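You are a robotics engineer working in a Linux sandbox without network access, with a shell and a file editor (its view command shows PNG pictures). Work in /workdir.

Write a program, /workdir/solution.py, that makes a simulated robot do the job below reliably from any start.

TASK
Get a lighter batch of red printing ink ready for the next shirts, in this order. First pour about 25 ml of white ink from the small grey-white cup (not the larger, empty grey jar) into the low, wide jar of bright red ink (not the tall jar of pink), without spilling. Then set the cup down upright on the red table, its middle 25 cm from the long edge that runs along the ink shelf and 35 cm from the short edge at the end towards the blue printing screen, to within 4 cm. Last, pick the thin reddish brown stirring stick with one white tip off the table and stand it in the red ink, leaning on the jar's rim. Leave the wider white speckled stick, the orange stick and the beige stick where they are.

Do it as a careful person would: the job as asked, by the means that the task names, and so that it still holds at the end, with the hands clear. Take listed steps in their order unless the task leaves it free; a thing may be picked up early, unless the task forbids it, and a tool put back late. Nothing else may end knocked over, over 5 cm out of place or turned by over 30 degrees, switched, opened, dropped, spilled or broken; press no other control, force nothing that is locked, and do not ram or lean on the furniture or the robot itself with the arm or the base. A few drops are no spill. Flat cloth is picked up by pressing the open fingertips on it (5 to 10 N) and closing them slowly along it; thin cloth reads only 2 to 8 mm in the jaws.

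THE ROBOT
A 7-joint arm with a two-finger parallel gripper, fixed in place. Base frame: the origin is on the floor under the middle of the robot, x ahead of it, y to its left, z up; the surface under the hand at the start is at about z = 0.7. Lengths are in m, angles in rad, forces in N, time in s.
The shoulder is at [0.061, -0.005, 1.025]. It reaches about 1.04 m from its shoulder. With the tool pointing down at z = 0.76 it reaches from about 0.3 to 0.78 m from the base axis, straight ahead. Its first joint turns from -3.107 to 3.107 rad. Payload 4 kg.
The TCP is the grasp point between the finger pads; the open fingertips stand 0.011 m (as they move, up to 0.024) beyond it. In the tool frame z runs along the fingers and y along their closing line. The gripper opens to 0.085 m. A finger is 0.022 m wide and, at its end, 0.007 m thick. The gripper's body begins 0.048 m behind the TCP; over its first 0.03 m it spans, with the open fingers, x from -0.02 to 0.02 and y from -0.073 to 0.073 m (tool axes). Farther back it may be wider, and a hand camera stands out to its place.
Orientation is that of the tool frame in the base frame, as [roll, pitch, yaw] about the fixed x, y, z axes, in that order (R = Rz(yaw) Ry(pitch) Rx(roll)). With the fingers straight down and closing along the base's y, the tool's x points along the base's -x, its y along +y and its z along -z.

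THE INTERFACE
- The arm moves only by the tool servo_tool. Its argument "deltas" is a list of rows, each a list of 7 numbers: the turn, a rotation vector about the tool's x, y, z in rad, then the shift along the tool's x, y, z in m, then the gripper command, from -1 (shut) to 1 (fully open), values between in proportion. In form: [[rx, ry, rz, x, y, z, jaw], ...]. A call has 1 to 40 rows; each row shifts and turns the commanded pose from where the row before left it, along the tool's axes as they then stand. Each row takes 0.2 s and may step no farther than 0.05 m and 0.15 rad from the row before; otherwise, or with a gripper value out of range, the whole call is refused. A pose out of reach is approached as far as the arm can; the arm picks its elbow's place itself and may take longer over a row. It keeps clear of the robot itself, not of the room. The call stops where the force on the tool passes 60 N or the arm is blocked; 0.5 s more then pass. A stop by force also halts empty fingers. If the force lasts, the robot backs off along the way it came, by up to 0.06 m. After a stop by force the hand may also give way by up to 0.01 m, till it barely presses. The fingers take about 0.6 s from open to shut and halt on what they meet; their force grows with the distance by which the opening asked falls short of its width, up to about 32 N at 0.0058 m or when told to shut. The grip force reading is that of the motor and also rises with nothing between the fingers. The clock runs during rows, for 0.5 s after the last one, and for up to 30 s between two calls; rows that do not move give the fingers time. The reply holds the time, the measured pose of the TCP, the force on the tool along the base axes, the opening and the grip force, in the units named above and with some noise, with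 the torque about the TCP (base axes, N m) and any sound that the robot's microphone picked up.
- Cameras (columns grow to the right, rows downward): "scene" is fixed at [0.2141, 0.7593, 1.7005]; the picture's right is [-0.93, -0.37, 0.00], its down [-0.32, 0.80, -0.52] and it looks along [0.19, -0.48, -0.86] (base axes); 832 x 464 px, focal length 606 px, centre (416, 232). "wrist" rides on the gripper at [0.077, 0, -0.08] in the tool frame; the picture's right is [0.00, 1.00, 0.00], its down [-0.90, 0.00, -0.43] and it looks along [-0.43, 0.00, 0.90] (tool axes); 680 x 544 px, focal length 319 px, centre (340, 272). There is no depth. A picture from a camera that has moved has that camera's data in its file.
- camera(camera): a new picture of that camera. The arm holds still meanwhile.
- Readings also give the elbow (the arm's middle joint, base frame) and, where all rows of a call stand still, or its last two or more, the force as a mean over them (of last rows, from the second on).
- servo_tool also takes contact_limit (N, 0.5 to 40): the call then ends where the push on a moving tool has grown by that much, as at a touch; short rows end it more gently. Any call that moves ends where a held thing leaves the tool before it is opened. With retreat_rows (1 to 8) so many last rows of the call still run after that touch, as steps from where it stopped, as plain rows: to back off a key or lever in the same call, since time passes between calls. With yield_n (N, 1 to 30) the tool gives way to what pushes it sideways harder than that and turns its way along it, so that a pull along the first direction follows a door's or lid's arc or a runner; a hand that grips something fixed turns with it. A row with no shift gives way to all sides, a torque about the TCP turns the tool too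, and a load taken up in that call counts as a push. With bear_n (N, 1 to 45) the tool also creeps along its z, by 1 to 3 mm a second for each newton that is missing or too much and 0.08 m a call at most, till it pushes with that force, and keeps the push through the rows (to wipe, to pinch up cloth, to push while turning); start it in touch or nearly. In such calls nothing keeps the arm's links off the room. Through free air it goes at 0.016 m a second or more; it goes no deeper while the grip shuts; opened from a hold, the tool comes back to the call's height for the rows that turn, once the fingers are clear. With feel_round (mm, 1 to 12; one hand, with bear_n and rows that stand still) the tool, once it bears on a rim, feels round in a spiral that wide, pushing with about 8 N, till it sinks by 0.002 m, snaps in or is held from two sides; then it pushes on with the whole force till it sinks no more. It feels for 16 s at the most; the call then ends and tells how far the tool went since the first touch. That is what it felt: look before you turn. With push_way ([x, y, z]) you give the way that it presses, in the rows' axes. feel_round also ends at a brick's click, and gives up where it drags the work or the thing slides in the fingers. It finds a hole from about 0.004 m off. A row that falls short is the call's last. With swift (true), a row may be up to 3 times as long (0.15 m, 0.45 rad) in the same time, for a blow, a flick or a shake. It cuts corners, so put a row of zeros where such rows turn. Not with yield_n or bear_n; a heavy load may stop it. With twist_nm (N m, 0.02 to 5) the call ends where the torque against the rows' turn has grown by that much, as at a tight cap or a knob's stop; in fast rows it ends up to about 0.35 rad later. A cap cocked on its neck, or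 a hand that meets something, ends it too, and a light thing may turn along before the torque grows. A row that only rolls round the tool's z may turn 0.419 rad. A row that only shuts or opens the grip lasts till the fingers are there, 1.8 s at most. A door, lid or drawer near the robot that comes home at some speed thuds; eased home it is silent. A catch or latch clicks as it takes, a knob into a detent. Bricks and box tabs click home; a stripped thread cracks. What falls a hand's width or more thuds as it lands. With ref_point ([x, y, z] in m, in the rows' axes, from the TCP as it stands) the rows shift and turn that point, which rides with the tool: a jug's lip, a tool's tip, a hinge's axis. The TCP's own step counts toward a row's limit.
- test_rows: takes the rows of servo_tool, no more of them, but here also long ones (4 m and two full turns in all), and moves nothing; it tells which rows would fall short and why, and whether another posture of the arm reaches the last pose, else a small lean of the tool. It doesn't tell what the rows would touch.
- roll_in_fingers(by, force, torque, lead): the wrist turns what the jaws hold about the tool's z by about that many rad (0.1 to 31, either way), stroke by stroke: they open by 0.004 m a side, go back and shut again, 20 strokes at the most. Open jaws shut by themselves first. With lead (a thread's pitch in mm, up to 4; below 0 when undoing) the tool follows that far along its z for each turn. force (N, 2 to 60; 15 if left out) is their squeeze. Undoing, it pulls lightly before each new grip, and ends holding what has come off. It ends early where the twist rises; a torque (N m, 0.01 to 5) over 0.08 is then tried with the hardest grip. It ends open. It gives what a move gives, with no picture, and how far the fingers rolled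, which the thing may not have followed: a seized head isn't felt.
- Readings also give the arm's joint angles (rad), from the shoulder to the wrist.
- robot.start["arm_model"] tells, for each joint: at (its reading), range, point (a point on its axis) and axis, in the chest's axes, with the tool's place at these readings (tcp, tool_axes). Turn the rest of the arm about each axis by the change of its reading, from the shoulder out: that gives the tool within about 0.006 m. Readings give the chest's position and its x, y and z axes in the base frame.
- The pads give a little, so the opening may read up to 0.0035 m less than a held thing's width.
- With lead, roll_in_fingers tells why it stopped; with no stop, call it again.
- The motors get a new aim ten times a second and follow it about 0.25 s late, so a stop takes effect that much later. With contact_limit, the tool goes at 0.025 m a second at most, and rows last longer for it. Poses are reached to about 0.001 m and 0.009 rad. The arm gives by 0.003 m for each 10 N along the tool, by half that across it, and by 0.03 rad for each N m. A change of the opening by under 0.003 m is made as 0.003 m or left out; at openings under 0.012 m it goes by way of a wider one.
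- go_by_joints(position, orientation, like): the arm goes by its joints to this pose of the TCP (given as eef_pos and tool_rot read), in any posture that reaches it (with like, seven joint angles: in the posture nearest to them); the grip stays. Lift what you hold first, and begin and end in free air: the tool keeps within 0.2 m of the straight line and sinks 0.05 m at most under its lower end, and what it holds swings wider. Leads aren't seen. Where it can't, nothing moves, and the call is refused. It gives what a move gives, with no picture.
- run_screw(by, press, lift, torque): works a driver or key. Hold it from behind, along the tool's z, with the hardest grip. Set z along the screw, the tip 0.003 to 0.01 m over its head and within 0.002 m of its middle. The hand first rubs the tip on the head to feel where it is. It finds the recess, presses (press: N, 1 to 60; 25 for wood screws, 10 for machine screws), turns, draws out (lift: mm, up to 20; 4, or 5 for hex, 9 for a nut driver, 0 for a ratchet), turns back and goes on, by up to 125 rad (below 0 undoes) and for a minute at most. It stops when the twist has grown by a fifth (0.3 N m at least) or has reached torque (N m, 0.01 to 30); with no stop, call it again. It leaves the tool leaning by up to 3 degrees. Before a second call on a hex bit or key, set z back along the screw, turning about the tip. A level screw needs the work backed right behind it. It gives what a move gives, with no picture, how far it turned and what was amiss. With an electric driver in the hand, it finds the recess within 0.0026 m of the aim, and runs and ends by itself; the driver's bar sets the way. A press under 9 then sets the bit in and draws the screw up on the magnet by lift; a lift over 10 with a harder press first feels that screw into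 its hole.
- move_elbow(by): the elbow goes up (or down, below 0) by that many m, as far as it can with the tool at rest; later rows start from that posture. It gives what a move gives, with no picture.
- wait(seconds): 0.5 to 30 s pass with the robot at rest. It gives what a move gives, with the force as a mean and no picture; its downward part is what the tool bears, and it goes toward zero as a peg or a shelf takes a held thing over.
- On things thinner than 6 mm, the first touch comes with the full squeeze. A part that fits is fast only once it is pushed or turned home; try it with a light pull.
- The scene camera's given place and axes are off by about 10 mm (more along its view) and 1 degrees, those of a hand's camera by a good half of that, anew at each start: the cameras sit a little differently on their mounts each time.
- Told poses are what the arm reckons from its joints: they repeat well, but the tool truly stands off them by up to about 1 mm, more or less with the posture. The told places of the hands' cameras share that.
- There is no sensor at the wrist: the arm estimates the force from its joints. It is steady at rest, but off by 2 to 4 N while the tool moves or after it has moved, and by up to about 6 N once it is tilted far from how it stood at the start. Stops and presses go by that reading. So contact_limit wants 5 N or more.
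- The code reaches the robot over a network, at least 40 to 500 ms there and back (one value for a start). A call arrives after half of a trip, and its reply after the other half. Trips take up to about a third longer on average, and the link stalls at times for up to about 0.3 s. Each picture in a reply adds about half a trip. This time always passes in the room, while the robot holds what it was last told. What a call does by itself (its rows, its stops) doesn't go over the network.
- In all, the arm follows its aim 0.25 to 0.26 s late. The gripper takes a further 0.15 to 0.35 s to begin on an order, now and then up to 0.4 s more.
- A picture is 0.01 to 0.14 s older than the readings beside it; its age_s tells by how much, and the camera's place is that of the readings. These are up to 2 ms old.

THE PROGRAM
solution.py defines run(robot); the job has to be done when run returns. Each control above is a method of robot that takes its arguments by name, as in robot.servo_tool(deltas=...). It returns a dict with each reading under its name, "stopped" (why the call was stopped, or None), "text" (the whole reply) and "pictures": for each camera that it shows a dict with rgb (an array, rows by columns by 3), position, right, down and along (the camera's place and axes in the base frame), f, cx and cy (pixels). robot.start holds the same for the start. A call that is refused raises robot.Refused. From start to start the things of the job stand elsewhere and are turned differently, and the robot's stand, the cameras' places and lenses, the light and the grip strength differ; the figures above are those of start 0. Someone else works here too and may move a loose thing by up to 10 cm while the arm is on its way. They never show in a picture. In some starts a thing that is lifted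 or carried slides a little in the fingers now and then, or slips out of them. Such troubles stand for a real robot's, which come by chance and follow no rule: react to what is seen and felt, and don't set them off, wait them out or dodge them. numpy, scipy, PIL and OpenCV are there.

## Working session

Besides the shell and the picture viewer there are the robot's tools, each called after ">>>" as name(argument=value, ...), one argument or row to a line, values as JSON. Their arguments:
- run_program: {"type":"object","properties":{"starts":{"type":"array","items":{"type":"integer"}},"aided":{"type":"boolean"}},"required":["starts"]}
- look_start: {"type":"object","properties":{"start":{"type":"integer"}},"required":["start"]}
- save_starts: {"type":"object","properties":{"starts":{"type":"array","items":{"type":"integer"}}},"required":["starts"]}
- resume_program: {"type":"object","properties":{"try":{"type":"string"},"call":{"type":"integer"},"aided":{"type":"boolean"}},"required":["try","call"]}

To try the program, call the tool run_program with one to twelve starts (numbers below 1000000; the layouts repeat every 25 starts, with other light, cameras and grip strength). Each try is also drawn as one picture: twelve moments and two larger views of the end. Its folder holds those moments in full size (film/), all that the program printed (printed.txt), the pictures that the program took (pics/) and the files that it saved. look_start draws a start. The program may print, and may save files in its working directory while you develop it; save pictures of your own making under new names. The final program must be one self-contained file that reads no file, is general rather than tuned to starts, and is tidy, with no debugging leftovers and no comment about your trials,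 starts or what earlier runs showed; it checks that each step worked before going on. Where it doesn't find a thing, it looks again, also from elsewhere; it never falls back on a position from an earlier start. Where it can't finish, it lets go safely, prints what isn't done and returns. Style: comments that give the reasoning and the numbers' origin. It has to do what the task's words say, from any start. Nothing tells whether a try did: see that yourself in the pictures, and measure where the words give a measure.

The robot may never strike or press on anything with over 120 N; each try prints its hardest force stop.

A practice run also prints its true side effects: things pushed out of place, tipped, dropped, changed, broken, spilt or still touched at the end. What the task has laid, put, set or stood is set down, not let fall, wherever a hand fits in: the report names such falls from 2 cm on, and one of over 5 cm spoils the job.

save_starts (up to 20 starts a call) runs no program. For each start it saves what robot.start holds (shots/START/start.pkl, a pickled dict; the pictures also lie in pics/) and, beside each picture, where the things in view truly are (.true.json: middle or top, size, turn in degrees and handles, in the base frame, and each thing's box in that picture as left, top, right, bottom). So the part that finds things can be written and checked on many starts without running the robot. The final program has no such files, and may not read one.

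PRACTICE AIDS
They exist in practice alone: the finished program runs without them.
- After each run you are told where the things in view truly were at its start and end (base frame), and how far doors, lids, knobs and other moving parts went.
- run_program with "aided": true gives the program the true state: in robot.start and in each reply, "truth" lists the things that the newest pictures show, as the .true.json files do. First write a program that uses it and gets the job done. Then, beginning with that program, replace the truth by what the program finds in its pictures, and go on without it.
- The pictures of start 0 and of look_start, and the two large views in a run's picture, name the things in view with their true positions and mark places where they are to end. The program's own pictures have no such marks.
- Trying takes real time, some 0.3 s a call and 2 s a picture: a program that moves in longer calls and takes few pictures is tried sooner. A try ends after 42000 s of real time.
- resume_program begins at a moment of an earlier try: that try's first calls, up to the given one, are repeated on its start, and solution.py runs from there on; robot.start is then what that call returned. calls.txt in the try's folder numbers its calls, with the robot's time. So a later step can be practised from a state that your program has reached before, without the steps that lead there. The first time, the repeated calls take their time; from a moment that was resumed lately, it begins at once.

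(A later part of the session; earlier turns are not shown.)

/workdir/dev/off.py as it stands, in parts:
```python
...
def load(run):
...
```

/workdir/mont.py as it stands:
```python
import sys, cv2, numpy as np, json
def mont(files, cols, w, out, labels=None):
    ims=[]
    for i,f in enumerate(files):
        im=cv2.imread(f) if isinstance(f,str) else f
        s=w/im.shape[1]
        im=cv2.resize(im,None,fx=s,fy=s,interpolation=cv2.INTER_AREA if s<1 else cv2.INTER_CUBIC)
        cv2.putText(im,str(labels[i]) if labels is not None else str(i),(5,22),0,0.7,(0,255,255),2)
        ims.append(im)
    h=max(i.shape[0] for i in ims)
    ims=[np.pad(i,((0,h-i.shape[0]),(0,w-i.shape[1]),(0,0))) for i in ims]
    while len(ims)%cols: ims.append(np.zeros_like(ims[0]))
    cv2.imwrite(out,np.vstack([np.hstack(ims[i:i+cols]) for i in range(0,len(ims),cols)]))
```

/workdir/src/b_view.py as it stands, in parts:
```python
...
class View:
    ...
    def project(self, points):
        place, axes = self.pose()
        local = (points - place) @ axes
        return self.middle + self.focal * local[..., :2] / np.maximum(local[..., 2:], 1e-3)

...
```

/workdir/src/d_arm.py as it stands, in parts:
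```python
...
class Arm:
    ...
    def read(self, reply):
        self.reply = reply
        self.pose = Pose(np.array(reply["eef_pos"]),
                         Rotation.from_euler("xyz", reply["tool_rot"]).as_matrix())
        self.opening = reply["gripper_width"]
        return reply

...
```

>>> run_program(
  starts=[127,130,177,179],
  aided=true,
)

```text
start 127: the program ran to its end; ended at 174 s after 85 calls; force stops 0; side effects: none; picture: runs/032_start127/film.png
truly, at the start (base frame, m): white mixing cup middle [0.414, 0.419, 0.747], turned 52.0 degrees; red ink jar middle [0.624, 0.405, 0.743], turned -70.0 degrees; folding table top [0.58, 0.297, 0.7], turned -45.0 degrees; stirring stick middle [0.652, 0.073, 0.702], turned -45.0 degrees; sponge middle [0.274, 0.394, 0.718]; paper sheet middle [0.292, 0.394, 0.7], its own corners [[0.202, 0.314, 0.7], [0.352, 0.29, 0.7], [0.381, 0.474, 0.7], [0.231, 0.498, 0.7]], 100% lying open
truly, at the end (base frame, m): white mixing cup middle [0.714, 0.291, 0.747], turned 17.0 degrees; red ink jar middle [0.624, 0.405, 0.743], turned -70.0 degrees; folding table top [0.58, 0.297, 0.7], turned -45.0 degrees; stirring stick middle [0.652, 0.073, 0.702], turned -45.0 degrees; red jar top [0.624, 0.405, 0.704], turned -70.0 degrees; stirring stick middle [0.881, 0.378, 0.757], turned -86.0 degrees; stirring stick middle [0.743, 0.542, 0.811], turned 179.0 degrees; blue jar middle [0.843, 0.483, 0.778], turned -45.0 degrees; green jar middle [0.742, 0.526, 0.78], turned -45.0 degrees; yellow mixing cup middle [0.924, 0.382, 0.729], turned -45.0 degrees; oil pouch middle [0.915, 0.163, 0.802], turned -45.0 degrees; pink jar middle [0.646, 0.584, 0.778], turned -45.0 degrees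; orange jar middle [1.057, 0.291, 0.763], turned -45.0 degrees
end at 174.2 calls 83 low elbow 1.07

start 130: the program ran to its end; ended at 200 s after 90 calls; force stops 0; side effects: none; picture: runs/032_start130/film.png
truly, at the start (base frame, m): white mixing cup middle [0.268, 0.329, 0.747], turned -146.0 degrees; red ink jar middle [0.447, 0.422, 0.743], turned 35.0 degrees; folding table top [0.403, 0.333, 0.7], turned -45.0 degrees; stirring stick middle [0.475, 0.108, 0.702], turned -45.0 degrees; sponge middle [0.097, 0.429, 0.718]; paper sheet middle [0.115, 0.429, 0.7], its own corners [[0.026, 0.349, 0.7], [0.176, 0.326, 0.7], [0.205, 0.509, 0.7], [0.055, 0.533, 0.7]], 100% lying open; open mixing tub middle [0.01, 0.612, 0.748], turned -45.0 degrees; flat stick middle [-0.074, 0.588, 0.702], turned 46.0 degrees; empty grey jar middle [0.267, 0.713, 0.766], turned -45.0 degrees
truly, at the end (base frame, m): white mixing cup middle [0.547, 0.325, 0.747], turned -95.0 degrees; red ink jar middle [0.447, 0.422, 0.743], turned 35.0 degrees; folding table top [0.403, 0.333, 0.7], turned -45.0 degrees; stirring stick middle [0.475, 0.108, 0.702], turned -45.0 degrees; stirring stick middle [0.704, 0.413, 0.757], turned -86.0 degrees; blue jar middle [0.667, 0.519, 0.778], turned -45.0 degrees; yellow mixing cup middle [0.747, 0.417, 0.729], turned -45.0 degrees; oil pouch middle [0.739, 0.198, 0.802], turned -45.0 degrees; stirring stick middle [0.566, 0.577, 0.811], turned 179.0 degrees; green jar middle [0.565, 0.562, 0.78], turned -45.0 degrees; orange jar middle [0.88, 0.326, 0.763], turned -45.0 degrees; pink jar middle [0.469, 0.62, 0.778], turned -45.0 degrees
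end at 199.6 calls 89 low elbow 1.1661

start 177: the program ran to its end; ended at 171 s after 84 calls; force stops 0; side effects: none; picture: runs/032_start177/film.png
truly, at the start (base frame, m): white mixing cup middle [0.414, 0.419, 0.747], turned 52.0 degrees; red ink jar middle [0.624, 0.405, 0.743], turned -70.0 degrees; folding table top [0.58, 0.297, 0.7], turned -45.0 degrees; stirring stick middle [0.652, 0.072, 0.702], turned -45.0 degrees; red jar top [0.624, 0.405, 0.704], turned -70.0 degrees; open mixing tub middle [0.187, 0.576, 0.748], turned -45.0 degrees; sponge middle [0.274, 0.394, 0.718]; flat stick middle [0.103, 0.553, 0.702], turned 46.0 degrees; paper sheet middle [0.292, 0.394, 0.7], its own corners [[0.202, 0.314, 0.7], [0.353, 0.29, 0.7], [0.382, 0.474, 0.7], [0.232, 0.498, 0.7]], 100% lying open
truly, at the end (base frame, m): white mixing cup middle [0.708, 0.275, 0.747], turned 63.0 degrees; red ink jar middle [0.624, 0.405, 0.743], turned -70.0 degrees; folding table top [0.58, 0.297, 0.7], turned -45.0 degrees; stirring stick middle [0.652, 0.072, 0.702], turned -45.0 degrees; red jar top [0.624, 0.405, 0.704], turned -70.0 degrees; oil pouch middle [0.915, 0.162, 0.802], turned -45.0 degrees; stirring stick middle [0.881, 0.377, 0.757], turned -86.0 degrees; yellow mixing cup middle [0.924, 0.381, 0.729], turned -45.0 degrees; blue jar middle [0.844, 0.483, 0.778], turned -45.0 degrees; stirring stick middle [0.743, 0.542, 0.811], turned 179.0 degrees; orange jar middle [1.057, 0.291, 0.763], turned -45.0 degrees; green jar middle [0.742, 0.526, 0.78], turned -45.0 degrees; pink jar middle [0.646, 0.584, 0.778], turned -45.0 degrees
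end at 170.5 calls 83 low elbow 1.1848

start 179: the program ran to its end; ended at 172 s after 86 calls; force stops 0; side effects: none; picture: runs/032_start179/film.png
truly, at the start (base frame, m): white mixing cup middle [0.565, 0.543, 0.747], turned 36.0 degrees; red ink jar middle [0.68, 0.412, 0.743], turned 73.0 degrees; folding table top [0.615, 0.333, 0.7], turned -45.0 degrees; stirring stick middle [0.688, 0.108, 0.702], turned -45.0 degrees
truly, at the end (base frame, m): white mixing cup middle [0.755, 0.328, 0.747], turned 35.0 degrees; red ink jar middle [0.68, 0.412, 0.743], turned 73.0 degrees; folding table top [0.615, 0.333, 0.7], turned -45.0 degrees; stirring stick middle [0.688, 0.108, 0.702], turned -45.0 degrees; red jar top [0.68, 0.412, 0.704], turned 73.0 degrees; oil pouch middle [0.951, 0.198, 0.802], turned -45.0 degrees; stirring stick middle [0.916, 0.413, 0.757], turned -86.0 degrees; yellow mixing cup middle [0.959, 0.417, 0.729], turned -45.0 degrees; blue jar middle [0.879, 0.519, 0.778], turned -45.0 degrees; stirring stick middle [0.778, 0.577, 0.811], turned 179.0 degrees; green jar middle [0.778, 0.562, 0.78], turned -45.0 degrees; orange jar middle [1.092, 0.326, 0.763], turned -45.0 degrees; pink jar middle [0.681, 0.62, 0.778], turned -45.0 degrees
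end at 171.2 calls 85 low elbow 1.187
```

```bash
cd /workdir && cat > t94.py <<'EOF'
exec(open('dev/off.py').read())
from mont import mont
ims=[];lab=[]
g=lambda a:(255*(a[...,::-1]/255)**0.7).astype(np.uint8).copy()
for run in sys.argv[1:]:
    V,S,m=load(run)
    sh=[v for v in V if '/shed/' in v.tag or v.tag.startswith('shed')]
    for v in [sh[0],sh[1],sh[2],sh[-1]]:
        ims.append(g(v.rgb[130:370,200:480])); lab.append(f"{run[9:]} {v.read['t']}")
    for v in V[-2:]:
        t=[t for t in v.truth if t['name']=='white mixing cup'][0]; x,y=v.project(np.array(t['centre'])).astype(int)
        ims.append(np.pad(g(v.rgb),((99,99),(99,99),(0,0)))[y+99-75:y+99+45,x+99-70:x+99+70].copy()); lab.append('end')
mont(ims,6,300,'v/m.png',lab)
EOF
python3 t94.py 032_start127 032_start130 032_start177 032_start179; grep "'pour'" runs/032*/trace.txt | cut -c1-80
```

```text
runs/032_start127/trace.txt:[86.0] choose: ('pour', [83, 40], 'az', 31, 'room', 
runs/032_start130/trace.txt:[96.0] choose: ('pour', [3, -20], 'az', 46, 'room', 
runs/032_start177/trace.txt:[88.4] choose: ('pour', [-7, -40], 'az', 35, 'room',
runs/032_start179/trace.txt:[87.2] choose: ('pour', [-19, -40], 'az', 33, 'room'
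```

View /workdir/v/m.png

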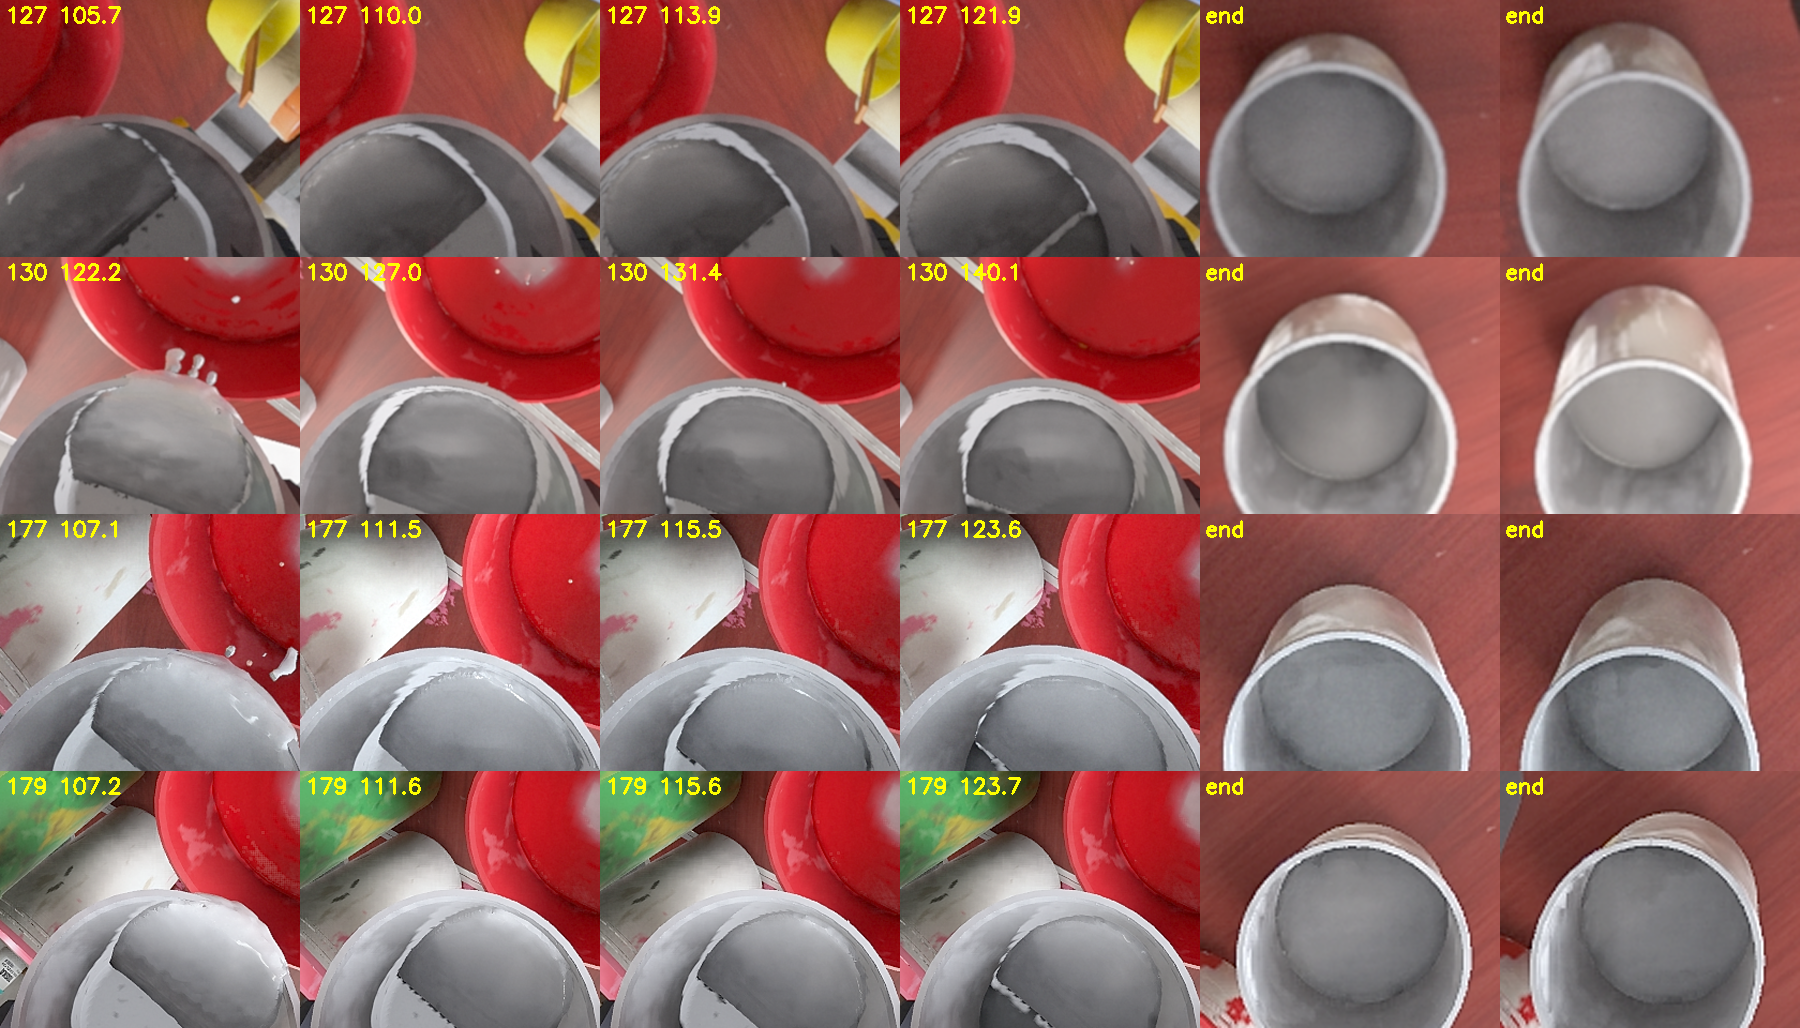

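```bash
cd /workdir && wc -l src/*.py && cat src/a_head.py && cat dev/x_jolt.py
```

```text
  121 src/a_head.py
  307 src/b_view.py
  266 src/c_sense.py
  127 src/d_arm.py
  622 src/e_job.py
 1443 total
"""Pour 25 ml of white ink into the red ink, set the cup down, stand the stick in the jar.

All things are found with the hand camera. Its mounting error is solved for from several
views of the two rims, because the open jaws clear the cup by only 2 mm a side.
Lengths are in m, in the base frame, unless a name or comment says otherwise.
"""
from collections import namedtuple
from copy import copy
from functools import cached_property

import cv2
import numpy as np
from scipy import ndimage
from scipy.optimize import least_squares
from scipy.spatial.transform import Rotation

rad = np.radians
UP = np.array([0.0, 0.0, 1.0])

# From the task's words.
TABLE_Z = 0.70
DOSE_ML = 25.0
FROM_SHELF_EDGE = 0.25
FROM_SCREEN_EDGE = 0.35

# The things' own measures: outer radius of the rim and its height over the table.
Vessel = namedtuple("Vessel", "name radius height")
CUP = Vessel("cup", 0.041, 0.094)
JAR = Vessel("red jar", 0.057, 0.085)
CUP_BORE = 0.0385          # inner radius
JAR_BORE = 0.053           # inner radius at the rim
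JAR_FLOOR = 0.004          # inner floor over the table
CUP_DEPTH = 0.09           # inner floor under the rim
STICK_LENGTH = 0.215
STICK_TIP = 0.085          # length of its white part
STICK_WIDTH = 0.011
STICK_TIP_WIDTH = 0.0112   # with the paint
STICK_THICKNESS = 0.004
TABLE_TRIM = 0.012         # pale metal strip round the red top
TABLE_HANDLE = 0.013       # the carrying handle widens the outline at a short edge

Pose = namedtuple("Pose", "place axes")      # axes: a frame's x, y and z as columns


class Retry(Exception):
    """A step went wrong in a way that a fresh look and another go may mend."""


class GiveUp(Exception):
    """A step cannot be finished; the message says why."""


def unit(vector):
    return vector / np.linalg.norm(vector)


def heading(angle):
    """Level unit vectors at these angles from the base's x."""
    return np.stack([np.cos(angle), np.sin(angle), np.zeros_like(angle, float)], -1)


def bearing(vector):
    return np.arctan2(vector[1], vector[0])


def wrap(angle):
    return (angle + np.pi) % (2 * np.pi) - np.pi


def at_height(point, z):
    return np.array([point[0], point[1], z])


def level_distance(a, b):
    return np.hypot(a[0] - b[0], a[1] - b[1])


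def tool_axes(way, lean):
    """Tool axes with the camera's side towards `way`, the fingers swung that way by `lean`."""
    x = np.cos(lean) * heading(way) + np.sin(lean) * UP
    z = np.sin(lean) * heading(way) - np.cos(lean) * UP
    return np.column_stack([x, np.cross(z, x), z])


def way_of(tool):
    """The bearing of the camera's side, however the tool leans."""
    return bearing(tool.axes[:, 1]) + np.pi / 2


def turn(rotation_vector):
    return Rotation.from_rotvec(rotation_vector).as_matrix()


def tipped(towards, angle):
    """The turn that tips an upright thing over towards this bearing."""
    return turn(angle * heading(towards + np.pi / 2))


def shifted(pose, shift):
    return Pose(pose.place + shift, pose.axes)


def raised(pose, z):
    return Pose(at_height(pose.place, max(pose.place[2], z)), pose.axes)


def relative(pose, frame):
    """`pose` as seen from `frame`."""
    return Pose((pose.place - frame.place) @ frame.axes, frame.axes.T @ pose.axes)


def between(poses, step, angle):
    """The path through these poses, after the first, in steps of at most this length and angle."""
    path = []
    for start, end in zip(poses, poses[1:]):
        shift = end.place - start.place
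        twist = Rotation.from_matrix(end.axes @ start.axes.T).as_rotvec()
        count = int(max(np.linalg.norm(shift) / step, np.linalg.norm(twist) / angle) - 1e-6) + 1
        path += [Pose(start.place + share * shift, turn(share * twist) @ start.axes)
                 for share in np.arange(1, count + 1) / count]
    return path

PLAN = []
_reach = Job.reach_jar
def reach_jar(self):
    p = _reach(self); PLAN[:] = p; return p
Job.reach_jar = reach_jar
def shed(self, plan, tilt):
    self.arm.look()
    for _ in range(4):
        self.tip(plan, *[tilt - rad(24), tilt - rad(12)] * 4)
        self.arm.look()
Job.shed = shed
def _run(robot):
    job = Job(robot); arm = job.arm
    for step in (job.survey, job.pour): job.attempt(step)
    arm.look()
    way = bearing(job.spot) - PLAN[1] / 2
    above, standing, _ = job.cup_down_poses(job.spot - 0.05 * heading(bearing(job.spot)), way)
    job.travel(above); job.check_cup()
    spot = job.spot - 0.05 * heading(bearing(job.spot))
    standing = job.cup_down_poses(spot, way)[1]
    low = shifted(standing, 0.03 * UP)
    arm.move([low], step=0.015)
    lean = Pose(low.place, tipped(way, rad(10)) @ low.axes)
    arm.move([lean, low] * 14, angle=0.06)
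    arm.look()
    arm.move([Pose(standing.place + 0.012 * UP, lean.axes), shifted(standing, 0.004 * UP)])
    arm.feel([shifted(standing, -0.012 * UP)], 6, 0.003)
    job.let_go()
    job.look_at(spot, PLAN[1] / 2, beyond=0.09, height=0.33)
    job.look_at(spot, PLAN[1] / 2, beyond=0.15, height=0.35)
```

```bash
cd /workdir && cat src/e_job.py
```

```text
# ---------------------------------------------------------------- the job

CLEAR_Z = TABLE_Z + 0.29       # 7 cm over the tallest things on the table
# Leaning by 40 degrees, the palm stays behind the cup, and the hand ends as far the other
# way when the cup is tipped. The pads sit just under the rim.
GRASP_LEAN = rad(40)
GRASP_DEPTH = 0.021
CARRY_HEIGHT = 0.11            # clears the red jar by 2.5 cm
SIDES = rad([0, -20, 20, -40, 40])
LIP_AHEAD = 0.01               # of the jar's middle; thick ink falls straight down or creeps back
LOOK_TILT = rad(55)            # bares the upper wall; 160 ml would just reach the lip
ROCK = rad(8)                  # a paste that has set starts again after about 5 degrees
LIP_GAP = 0.018                # between the tipped cup and the jar's rim
DRIP_TILT = rad(20)            # the foot's front edge is then the lowest point, well inside the rim
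DRIP_TIME = 15.0

# What the hand may hold, as balls (x, y, z, radius) in its own frame. The cup's frame sits in
# the middle of its rim, the stick's under the end of its white tip, which may sag by 2 cm.
STICK = "stick"
BALLS = {CUP: np.array([(*(0.034 * heading(a) - depth * UP), 0.008)
                        for a in rad(np.arange(0, 360, 30.0)) for depth in (0.007, 0.047, 0.087)]),
         STICK: np.array([(-s, 0, sag * (s / STICK_PIVOT - 1), 0.007)
                          for s in np.linspace(0.005, 0.21, 15) for sag in (0, 0.02)])}


class Job:
    def __init__(self, robot):
        self.robot = robot
        self.arm = Arm(robot)
        self.views = []            # pictures with an empty hand
        self.rims = {}             # vessel: the middle of its rim, as last seen standing
        self.stick = None          # its frame, as last seen lying
        self.stick_home = None     # the same, as first seen
        self.by_its_end = False    # whether the fingers have it where they need it for the jar
        self.stick_way = None      # the bearing of its foot, once it has been over the jar
        self.load = None           # CUP, STICK or None
        self.hold = None           # the tool's pose in the load's frame
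        self.taken_from = None     # the load's frame when the fingers closed on it
        self.misses = []           # places where a close look did not show the vessel sought
        self.fill = None           # ml of white ink before the cup was first tipped
        self.tipped = False
        self.poured = False
        self.steeper = {PASTE: 0, RUNNY: 0}        # added to the tilt after too little ran out

    # ------------------------------------------------------------ looking

    def look(self):
        view = self.arm.look()
        if self.load is CUP:
            rim, axes = self.load_pose()
            view.hide(rim + 1.08 * CUP.radius * heading(rad(np.arange(0, 360, 15.0))) @ axes.T)
        elif self.load is None:
            self.views.append(view)
        return view

    def look_from(self, poses):
        """A picture from the first of these high poses that the arm can get to."""
        self.arm.rise(CLEAR_Z)
        for pose in poses:
            if self.load and self.arm.reaches(self.route(pose)):
                self.travel(pose)
                return self.look()
            if not self.load and self.arm.jump(pose):
                return self.look()
        raise Retry("the arm cannot get to a place to look from")

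    def look_towards(self, azimuth, lean=GRASP_LEAN):
        """A wide picture from half way out; a held cup stays upright. Far to the side the arm
        meets its own stand, so there the hand turns instead."""
        return self.look_from([Pose(at_height(0.49 * heading(share * azimuth), TABLE_Z + 0.49),
                                    tool_axes(azimuth, lean)) for share in (1, 0.8, 0.6, 0.4)])

    def fan(self):
        """Three pictures that cover the table between them."""
        return [self.look_towards(self.towards_table + aside) for aside in rad([-35, 0, 35])]

    def look_at(self, target, swing=0.0, beyond=0.0, height=0.4):
        """A close picture with an empty hand, turned by `swing` from straight outward. The
        camera stands `beyond` the target, or as near to that as the arm reaches with ease."""
        outward, way = heading(bearing(target)), bearing(target) + swing
        camera = at_height(target, TABLE_Z + height) + beyond * heading(way)
        options = []
        for back in np.arange(-0.09, 0.16, 0.015):
            axes = tool_axes(way - swing * max(back, 0) / 0.3, CAMERA_LEAN + np.arctan2(back, 0.3))
            pose = Pose(camera - back * outward - axes @ CAMERA, axes)
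            options.append((self.arm.stretch([pose]) + 0.1 * abs(back), back, pose))
        return self.look_from([pose for *_, pose in sorted(options)])

    def search(self, vessel, views):
        """Take the vessel's place from pictures of the whole table. The true one scores over
        0.45, and other jars under it; a place that has let a close look down ranks lower."""
        found = [(score - 0.15 * sum(level_distance(place, miss) < 0.04 for miss in self.misses), *place)
                 for score, place in rim_candidates(views, vessel, self.table.middle, self.table.half,
                                                    self.table.axes) if score > 0.3]
        if found:
            self.rims[vessel] = np.array(max(found)[1:])
        return bool(found)

    def search_again(self, vessel):
        """The fixed camera adds the table's near edge, which the fingers hide from the hand's."""
        views = self.fan() + [View(self.robot.camera(camera="scene")["pictures"]["scene"], np.zeros(6))]
        if not self.search(vessel, views):
            raise Retry(f"the {vessel.name} does not stand anywhere in view")

    def see(self, vessel, view):
        """Take the vessel's place from this picture; how far it is from the last, None if unseen."""
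        rim = find_rim(view, vessel, self.rims[vessel])
        if rim is None:
            return None
        moved = level_distance(rim.middle, self.rims[vessel])
        self.rims[vessel] = rim.middle
        return moved

    def confirm(self, vessel, within):
        """Look from where the hand is whether the vessel still stands where the plan has it."""
        moved = self.see(vessel, self.look())
        if moved is None or moved > within:
            raise Retry(f"the {vessel.name} is not where it was")

    def confirm_jar(self):
        """The same with a full hand, which has to search by itself if the jar is out of sight."""
        moved = self.see(JAR, self.look())
        if moved is None:
            self.search_again(JAR)
        if moved is None or moved > 0.01:
            raise Retry("the red jar is not where it was")

    def locate(self, vessel):
        """A fresh fix on the vessel from above, with an empty hand; returns the picture."""
        for swing in rad([0, 40, -40]):
            view = self.look_at(self.rims[vessel], swing)
            if self.see(vessel, view) is not None:
                return view
            self.misses.append(self.rims[vessel])
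            self.search_again(vessel)
        raise Retry(f"the {vessel.name}'s rim cannot be made out")

    def survey(self):
        start = self.robot.start["pictures"]
        scene = View(start["scene"], np.zeros(6))
        self.views = self.views or [self.arm.view(start["wrist"])]
        try:
            self.towards_table = Table([scene, *self.views]).direction
        except Retry:
            self.towards_table = bearing(self.arm.pose.place)
        self.fan()
        self.table = Table(self.views)
        self.towards_table = bearing(self.table.middle)
        for vessel in (CUP, JAR):
            if not self.search(vessel, [scene, *self.views]):
                self.search_again(vessel)
        self.calibrate()
        self.find_spot()
        for swing in rad([-45, 45]):
            self.look_at(self.spot, swing, beyond=0.08)
        self.room = Room(self.table, self.views, [(rim, v.radius) for v, rim in self.rims.items()])
        self.search_stick(self.views[::-1])

    def calibrate(self):
        """Solve for the hand camera's mounting error from views all round both vessels."""
        for vessel in (JAR, CUP):
            self.locate(vessel)
            for swing in rad([-60, 0, 60]):
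                self.see(vessel, self.look_at(self.rims[vessel], swing, beyond=0.07))
        sightings = {vessel: list(filter(None, (find_rim(view, vessel, rim, 0.03) for view in self.views)))
                     for vessel, rim in self.rims.items()}
        # Sightings from before a vessel was moved do not fit in; the worst go one by one.
        while min(map(len, sightings.values())) >= 3:
            mount, circles, misses = solve_mount(sightings)
            vessel = max(misses, key=lambda v: max(misses[v]))
            if max(misses[vessel]) < 0.0008:
                self.arm.mount[:] = mount
                self.rims = circles
                return
            del sightings[vessel][np.argmax(misses[vessel])]
        del self.views[1:]
        raise Retry("the views of the cup and the jar do not agree")

    def find_spot(self):
        """Where the cup is to stand. The shelf lies along the edge away from the robot."""
        table = self.table = Table(self.views)
        end = table.screen_end(self.views)
        for side in (1, -1, 0.7, -0.7):
            if not end:
                corner = table.point(side * (table.half[0] + 0.25), table.half[1])
                end = table.screen_end([self.look_towards(bearing(corner), rad(65))])
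        if not end:
            raise Retry("the blue printing screen is not in view")
        for axis, side, aim in ((0, end, (end, 0)), (1, 1, (-0.3 * end, 1))):
            if not table.settle_edge(self.views, axis, side):
                self.look_at(table.point(*table.half * aim), beyond=-0.2, height=0.5)
                if not table.settle_edge(self.views, axis, side):
                    raise Retry("the table's edges cannot be made out")
        self.spot = table.point(end * (table.half[0] + TABLE_HANDLE - FROM_SCREEN_EDGE),
                                table.half[1] - FROM_SHELF_EDGE)

    # ------------------------------------------------------------ planning

    def load_pose(self):
        axes = self.arm.pose.axes @ self.hold.axes.T
        return Pose(self.arm.pose.place - axes @ self.hold.place, axes)

    def carrying(self, place, axes):
        """The tool's pose that puts the load's frame here."""
        return Pose(place + axes @ self.hold.place, axes @ self.hold.axes)

    def clearance(self, poses, target=None):
        """The least gap between the hand or its load and the things around, along these poses.
        The load may come as near to `target` as it likes, and so may an empty hand."""
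        parts = [(HAND, None if self.load else target)]
        if self.load:
            own = BALLS[self.load]
            parts.append((np.column_stack([(own[:, :3] - self.hold.place) @ self.hold.axes, own[:, 3]]), target))
        path, gaps = poses[:1] + between(poses, 0.02, 0.15), []
        for balls, allowed in parts:
            points = np.array([pose.place + balls[:, :3] @ pose.axes.T for pose in path])
            gaps += [(self.room.gap(points) - balls[:, 3]).min()]
            gaps += [(vessel_gap(points, vessel, rim) - balls[:, 3]).min()
                     for vessel, rim in self.rims.items() if vessel not in (allowed, self.load)]
        return min(gaps)

    def route(self, goal):
        """Up, across at the lowest height that is clear, and down: what is carried low falls little."""
        for level in TABLE_Z + np.array([0, 0.19, 0.23, 0.27, 0.31, 0.36]):
            across = self.arm.sweep(raised(self.arm.pose, level), raised(goal, level))
            if self.clearance(across) > 0.015:
                break
        return across + [goal]

    def choose(self, options, what, target=None):
        """Of (cost, poses, label) options, the one with room to spare that the arm can follow.
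        More than 3 cm of room gains nothing; costs are in the same measure."""
        ranked = []
        for cost, poses, label in options:
            stretch = self.arm.stretch(poses)
            room = self.clearance(poses, target) if stretch < 0.07 else -1
            if room > 0:
                ranked.append((cost + stretch / 2 - min(room, 0.03), len(ranked), poses, label))
        for *_, poses, label in sorted(ranked)[:40]:
            if self.arm.reaches(self.route(poses[0]) + poses[1:]):
                return poses, label
        raise Retry(f"there is no room or no reach to {what}")

    @staticmethod
    def ways(place):
        """Bearings for the hand at this place, each with a small cost for being turned aside."""
        return [(0.006 * swing ** 2, bearing(place) + swing) for swing in rad(np.arange(-140, 141, 10.0))]

    def travel(self, goal):
        self.arm.move(self.route(goal))

    # ------------------------------------------------------------ holding and letting go

    def close_on(self, load, frame, opening):
        self.arm.grip(opening)
        self.load, self.hold, self.taken_from = load, relative(self.arm.pose, frame), frame

    def holds(self):
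        """Whether the jaws squeeze something; empty ones shut to a reading of 0."""
        return self.load is not None and self.arm.opening > 0.0005 and self.arm.reply["gripper_force"] > 8

    def let_go(self):
        """Open, draw the fingers back along themselves, and go up."""
        if self.load is CUP:
            self.rims[CUP] = at_height(self.load_pose().place, TABLE_Z + CUP.height)
        self.load = None
        self.arm.grip(min(self.arm.opening + 0.02, FULL_OPENING))
        if self.arm.pose.place[2] < CLEAR_Z - 0.05:
            back = shifted(self.arm.pose, -0.05 * self.arm.pose.axes[:, 2])
            self.arm.run_rows(self.arm.rows([back], 0.008, 0.1))
            self.arm.rise(CLEAR_Z)
        if self.arm.pose.place[2] < CLEAR_Z - 0.02:
            # A hand that leans far back runs into its wrist's stop, so it straightens as it goes on.
            upright = Pose(at_height(self.arm.pose.place, CLEAR_Z), tool_axes(way_of(self.arm.pose), 0))
            self.arm.run_rows(self.arm.rows([upright], 0.02, 0.1))
        self.arm.grip(FULL_OPENING)

    def put_back(self):
        """Set the load down where it was taken, or else where the hand is."""
        rest = shifted(self.carrying(*self.taken_from), -0.005 * UP)
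        try:
            self.travel(shifted(rest, 0.035 * UP))
            self.arm.feel([rest], 6, 0.003)
        except Retry:
            down = Pose(at_height(self.arm.pose.place, rest.place[2]), self.arm.pose.axes)
            self.arm.run_rows(self.arm.rows([down], 0.005, 0.1), contact_limit=6)
        self.let_go()

    def recover(self):
        """Get to where any step can start afresh: with the load held high, or the hand clear."""
        self.arm.wait(1)
        if self.holds():
< truncated lines 295-314 >
...06)
        if self.arm.feel([behind]):
            raise Retry("the hand met something beside the cup")
        self.confirm(CUP, 0.006)
        _, behind, grasp, lifted = self.grasp_poses(self.rims[CUP], way)
        if self.arm.feel([behind, grasp]):
            raise Retry("the fingers met the cup")
        self.close_on(CUP, Pose(self.rims[CUP], turn(way * UP)), 0)
        self.check_cup()
        self.arm.move([lifted], step=0.01)
        self.check_cup()

    def check_cup(self):
        """Measure how the upright cup sits in the fingers; returns its ml of ink, None if unclear."""
        if not self.holds():
            raise Retry("the cup is not in the fingers")
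        cup, ml = seat_of_cup(self.arm.look(), self.load_pose(), ink_level)
        if cup is None:
            self.put_back()
            raise Retry("the cup does not sit in the fingers as it should")
        self.hold = relative(self.arm.pose, cup)
        if ml and not self.tipped:
            # A jolt leaves ink on the wall, which can only make the level look too high.
            self.fill = min(ml, self.fill or ml)
        return ml

    def cup_hangs_low(self):
        """A slide takes up to 7 mm of the grip at once, and the pads need about 5 mm."""
        return self.load is CUP and -self.hold.place[2] < 0.013

    def pour_poses(self, way, side, tilts):
        """The cup tipped about its lip, which stays over the jar, as low as its wall or foot allows."""
        towards = heading(way + side)
        poses = []
        for tilt in tilts:
            tip = tipped(way + side, tilt)
            rise = max(0, min(CUP.height * np.cos(tilt), (JAR.radius + LIP_AHEAD) / np.tan(tilt + 1e-6)))
            lip = self.rims[JAR] + (rise + LIP_GAP) * UP + LIP_AHEAD * towards
            poses.append(self.carrying(lip - CUP.radius * tip @ towards, tip @ turn(way * UP)))
        return poses

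    def before_jar(self, way):
        """From here the camera sees the whole jar over the upright cup."""
        place = at_height(self.rims[JAR] - 0.14 * heading(way), TABLE_Z + CUP.height + CARRY_HEIGHT)
        return self.carrying(place, turn(way * UP))

    def reach_jar(self):
        """Bring the cup in front of the jar. Returns the hand's bearing, and how far aside from
        it the cup is to tip: that keeps the wrist nearer to the robot if the jar stands far out."""
        options = [(cost + 0.01 * abs(side),
                    [self.before_jar(way)] + self.pour_poses(way, side, rad(np.arange(0, 91, 15.0))),
                    (way, side))
                   for cost, way in self.ways(self.rims[JAR]) for side in SIDES]
        poses, plan = self.choose(options, "pour", JAR)
        self.travel(poses[0])
        self.check_cup()
        if self.cup_hangs_low():
            raise Retry("the cup has slid too far down in the fingers")
        self.confirm_jar()
        return plan

    def cup_tilt(self):
        return np.arccos(min(self.load_pose().axes[2, 2], 1))

    def tip(self, plan, *tilts):
        """Tip the cup to each of these tilts in turn, without a pause."""
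        stops = [self.cup_tilt(), *tilts]
        path = [tilt for start, end in zip(stops, stops[1:])
                for tilt in np.linspace(start, end, int(abs(end - start) / 0.12) + 2)[1:]]
        self.arm.move(self.pour_poses(*plan, path), step=0.03, angle=0.14)

    def watch_tipped_cup(self, view):
        """Check on the jar, and on how the cup sits: its weight may swing it back between the
        pads. Returns the kind of ink, None if unclear."""
        reckoned = self.load_pose()
        if not self.holds():
            raise Retry("the cup is not in the fingers")
        if jar_match(view, self.rims[JAR]) < 0.55:
            raise Retry("the red jar is not where it was")
        # After one tipping the ink lies lower at the back, by about as much as the dose.
        level = self.fill - DOSE_ML * self.tipped
        cup, ink = seat_of_cup(view, reckoned, lambda *seen: ink_mark(*seen, level))
        if cup:
            # The marks on the wall are good to half a degree, so less than one is no swing.
            swung = cup.axes[:, 2] @ reckoned.axes[:, 2] < np.cos(rad(1))
            self.hold = relative(self.arm.pose, Pose(cup.place, cup.axes if swung else reckoned.axes))
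        return ink

    def drain(self, plan, tilt):
        """Hold the cup at this tilt until it has given what it will; True if ink was seen to run.
        A paste that rests behind the lip sets, so the cup is rocked back a little after each look,
        and twice as far in a second round if that has not started it."""
        self.tip(plan, tilt - rad(1.5))
        for rock in (ROCK, 2 * ROCK):
            began, ran = self.arm.reply["t"], False
            for _ in range(3):
                view = self.look()
                self.watch_tipped_cup(view)
                # Unless it sinks into the red, the dose spreads over a tenth of the jar's mouth.
                ran |= ink_runs_over(view, self.load_pose()) or white_share(view, self.rims[JAR]) > 0.035
                self.tip(plan, tilt - rock, tilt)
            if ran:
                self.arm.wait(max(began + DRAIN_TIME - self.arm.reply["t"], 0.5))
                self.shed(plan, tilt)
                return True
        return False

    def shed(self, plan, tilt):
        # What has run down the cup's outside is to drip into the jar, not on the table.
        self.tip(plan, DRIP_TILT)
        self.arm.wait(DRIP_TIME)

    def pour(self):
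        """The tilt alone decides how much stays in the cup, so a second go does not double the dose."""
        if self.poured:
            return
        if self.cup_hangs_low():
            self.put_back()
        if self.load is not CUP:
            self.take_cup()
        plan = self.reach_jar()
        if not self.fill:
            raise Retry("the white ink's level cannot be made out")
        keep = self.fill - DOSE_ML
        try:
            self.tip(plan, LOOK_TILT)
            ink = self.watch_tipped_cup(self.look()) or self.watch_tipped_cup(self.look()) or PASTE
            if self.cup_hangs_low():
                raise Retry("the cup has slid too far down in the fingers")
            self.poured = self.drain(plan, ink.tilt + ink.per_ml * (110 - keep) + self.steeper[ink])
        finally:
            self.tipped = True
            self.tip(plan, 0)
        short = 0 if self.poured else DOSE_ML / 2
        if ink is RUNNY:
            # It lies level again at once, and can be measured to about 5 ml.
            self.arm.wait(2)
            short = (self.check_cup() or keep + short) - keep
        self.poured = short < 8
        if not self.poured:
            self.steeper[ink] += ink.per_ml * (short - 3)
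            raise Retry("too little ink has run out")

    def cup_down_poses(self, spot, way):
        standing = self.carrying(at_height(spot, TABLE_Z + CUP.height), turn(way * UP))
        return [shifted(standing, CARRY_HEIGHT * UP), standing, shifted(standing, -0.05 * standing.axes[:, 2])]

    def cup_stands_on_spot(self):
        self.locate(CUP)
        return level_distance(self.rims[CUP], self.spot) < 0.025

    def set_cup_down(self):
        if self.load is not CUP:
            if self.cup_stands_on_spot():
                return
            self.take_cup()
        # The spot is given to within 4 cm; a third of that may be spent on keeping clear.
        spots = [self.spot, *(self.spot + 0.013 * heading(rad(np.arange(0, 360, 60.0))))]
        options = [(cost + level_distance(spot, self.spot) / 2, self.cup_down_poses(spot, way), (spot, way))
                   for spot in spots for cost, way in self.ways(spot)]
        (above, standing, _), plan = self.choose(options, "set the cup down")
        self.travel(above)
        self.check_cup()
        self.arm.move([shifted(self.cup_down_poses(*plan)[1], 0.02 * UP)], step=0.015)
        self.check_cup()
        standing = self.cup_down_poses(*plan)[1]
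        if not self.arm.feel([shifted(standing, 0.01 * UP), shifted(standing, -0.012 * UP)], 6, 0.003):
            raise Retry("the table did not take the cup")
        self.let_go()
        if not self.cup_stands_on_spot():
            raise Retry("the cup does not stand on its spot")

    # ------------------------------------------------------------ the stick

    def search_stick(self, views):
        """Take the stick's place from the first of these pictures that shows it on the table."""
        for view in views:
            view.hide(self.rims[JAR] + JAR.radius * heading(rad(np.arange(0, 360, 15.0))))
            self.stick = find_stick(view, self.table)
            if self.stick:
                return True
        return False

    def roam(self):
        """Pictures of the whole table, then from other sides, in case a finger or a jar hid something."""
        yield from self.fan()
        for swing in rad([-50, 50, 0]):
            for target in (self.rims[JAR], self.spot):
                yield self.look_at(target, swing, beyond=-0.1)

    def locate_stick(self):
        """A fresh fix on the stick from above; it is searched for if it is not where it last lay."""
        for _ in range(2):
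            if not self.stick and not self.search_stick(self.roam()):
                break
            if self.search_stick([self.look_at(self.stick.place - 0.06 * self.stick.axes[:, 0])]):
                return
        raise Retry("the stick does not lie anywhere in view")

    def take_stick(self):
        """By its brown end if there is room for the hand, or else wherever there is."""
        self.locate_stick()
        stick, way = self.stick, bearing(self.stick.axes[:, 0])
        self.stick_home = self.stick_home or stick
        grips = [(0, STICK_GRIP, way)] + [(0.05 + 0.1 * abs(grip - STICK_LENGTH / 2), grip, way + flip)
                                          for grip in np.arange(0.03, 0.19, 0.01) for flip in (0, np.pi)]
        options = [(cost, [Pose(stick.place - grip * heading(way) + height * UP, tool_axes(hand_way, 0))
                           for height in (0.15, 0.04, 0.02)], cost == 0)
                   for cost, grip, hand_way in grips]
        (above, ready, low), self.by_its_end = self.choose(options, "take the stick")
        self.arm.grip(0.03)
        self.travel(above)
        self.arm.move([ready], step=0.015)
        # Once the stick has been at the jar, it may have no white left to go by.
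        if self.by_its_end and self.stick_way is None and not stick_lies_at(self.arm.look(), stick):
            raise Retry("the stick is not where it was")
        # The stick is only 4 mm thick, so the fingers close along the table's felt height.
        if not self.arm.feel([shifted(low, -0.01 * UP)], 7, 0.003):
            raise Retry("the fingers did not reach the table")
        self.close_on(STICK, stick, 0)
        if not STICK_THICKNESS / 2 < self.arm.opening < STICK_WIDTH + 0.004:
            self.let_go()
        else:
            self.arm.move([above], step=0.01)
        if not self.holds():
            raise Retry("the stick is not in the fingers")

    def lay_stick_clear(self):
        """Lay it where it first lay. Crosswise to the arm, it suits the hand either way round."""
        middle = self.stick_home.place - STICK_LENGTH / 2 * self.stick_home.axes[:, 0]
        frames = [Pose(middle + STICK_LENGTH / 2 * heading(way), turn(way * UP))
                  for way in bearing(middle) + rad([-90, 90])]
        self.stick = self.taken_from = min(frames, key=lambda frame: level_distance(frame.place, self.rims[JAR]))
        self.put_back()

    def check_stick(self):
        """Measure how the stick sits in the fingers. The pads hold only its 4 mm of edge, so a
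        stick that has sagged and then meets the jar's floor too early may spring out of them."""
        if not self.holds():
            raise Retry("the stick is not in the fingers")
        frame = self.load_pose()
        swing = turn(stick_sag(self.arm.look().seen_from(frame)) * frame.axes[:, 1])
        reach = STICK_PIVOT * frame.axes[:, 0]
        self.hold = relative(self.arm.pose, Pose(frame.place - reach + swing @ reach, swing @ frame.axes))

    def stick_poses(self, way, roll):
        """Level over the jar, where the camera sees it; sloping as it is to rest, with the tip over
        the mouth; sunk to 5 mm over the jar's floor and rim; the hand drawn back."""
        def pose(forward, up, slope):
            axes = tipped(way, slope) @ turn(way * UP) @ turn([roll, 0, 0])
            return self.carrying(self.rims[JAR] + forward * heading(way) + up * UP, axes)

        rest = pose(STICK_FOOT, JAR_FLOOR - JAR.height + 0.005, STICK_SLOPE)
        return [pose(0.11, 0.07, 0), pose(STICK_FOOT, 0.03, STICK_SLOPE), rest,
                shifted(rest, -0.05 * rest.axes[:, 2])]

    def stick_leans(self):
        return self.stick_way is not None and stick_leans_in(self.locate(JAR), self.rims[JAR], self.stick_way)

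    def stand_stick(self):
        if self.load is not STICK:
            if self.stick_leans():
                return
            self.take_stick()
        if not self.by_its_end:
            self.lay_stick_clear()
            raise Retry("the stick had to be laid in the open first")
        options = [(0.2 * cost + 0.02 * abs(roll), self.stick_poses(way, roll), (way, roll))
                   for cost, way in self.ways(self.rims[JAR]) for roll in rad([0, -20, 20, -35, 35])]
        poses, plan = self.choose(options, "stand the stick in the jar", JAR)
        self.travel(poses[0])
        self.confirm_jar()
        self.check_stick()
        self.stick_way = plan[0]
        self.arm.move([self.stick_poses(*plan)[1]])
        self.check_stick()
        rest = self.stick_poses(*plan)[2]
        self.arm.move([shifted(rest, 0.025 * UP)], step=0.01)
        self.arm.feel([rest], 7, 0.003)
        self.let_go()
        if not self.stick_leans():
            raise Retry("the stick is not seen leaning in the jar")

    # ------------------------------------------------------------ all of it

    def attempt(self, step):
        """Run a step until it works. Each step starts from what the hand holds and sees."""
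        for _ in range(8):
            try:
                return step()
            except Retry as trouble:
                reason = str(trouble)
                print(f"Setback: {reason}.")
                self.recover()
        raise GiveUp(reason)


def run(robot):
    job = Job(robot)
    steps = [(job.survey, "finding the things"), (job.pour, "pouring the white ink"),
             (job.set_cup_down, "setting the cup down"), (job.stand_stick, "standing the stick in the ink")]
    try:
        while steps:
            job.attempt(steps[0][0])
            del steps[0]
    except (GiveUp, Retry, robot.Refused) as trouble:
        print(f"Stopped: {trouble}. Not done: {', '.join(name for _, name in steps)}.")
        if job.load:
            job.put_back()
```

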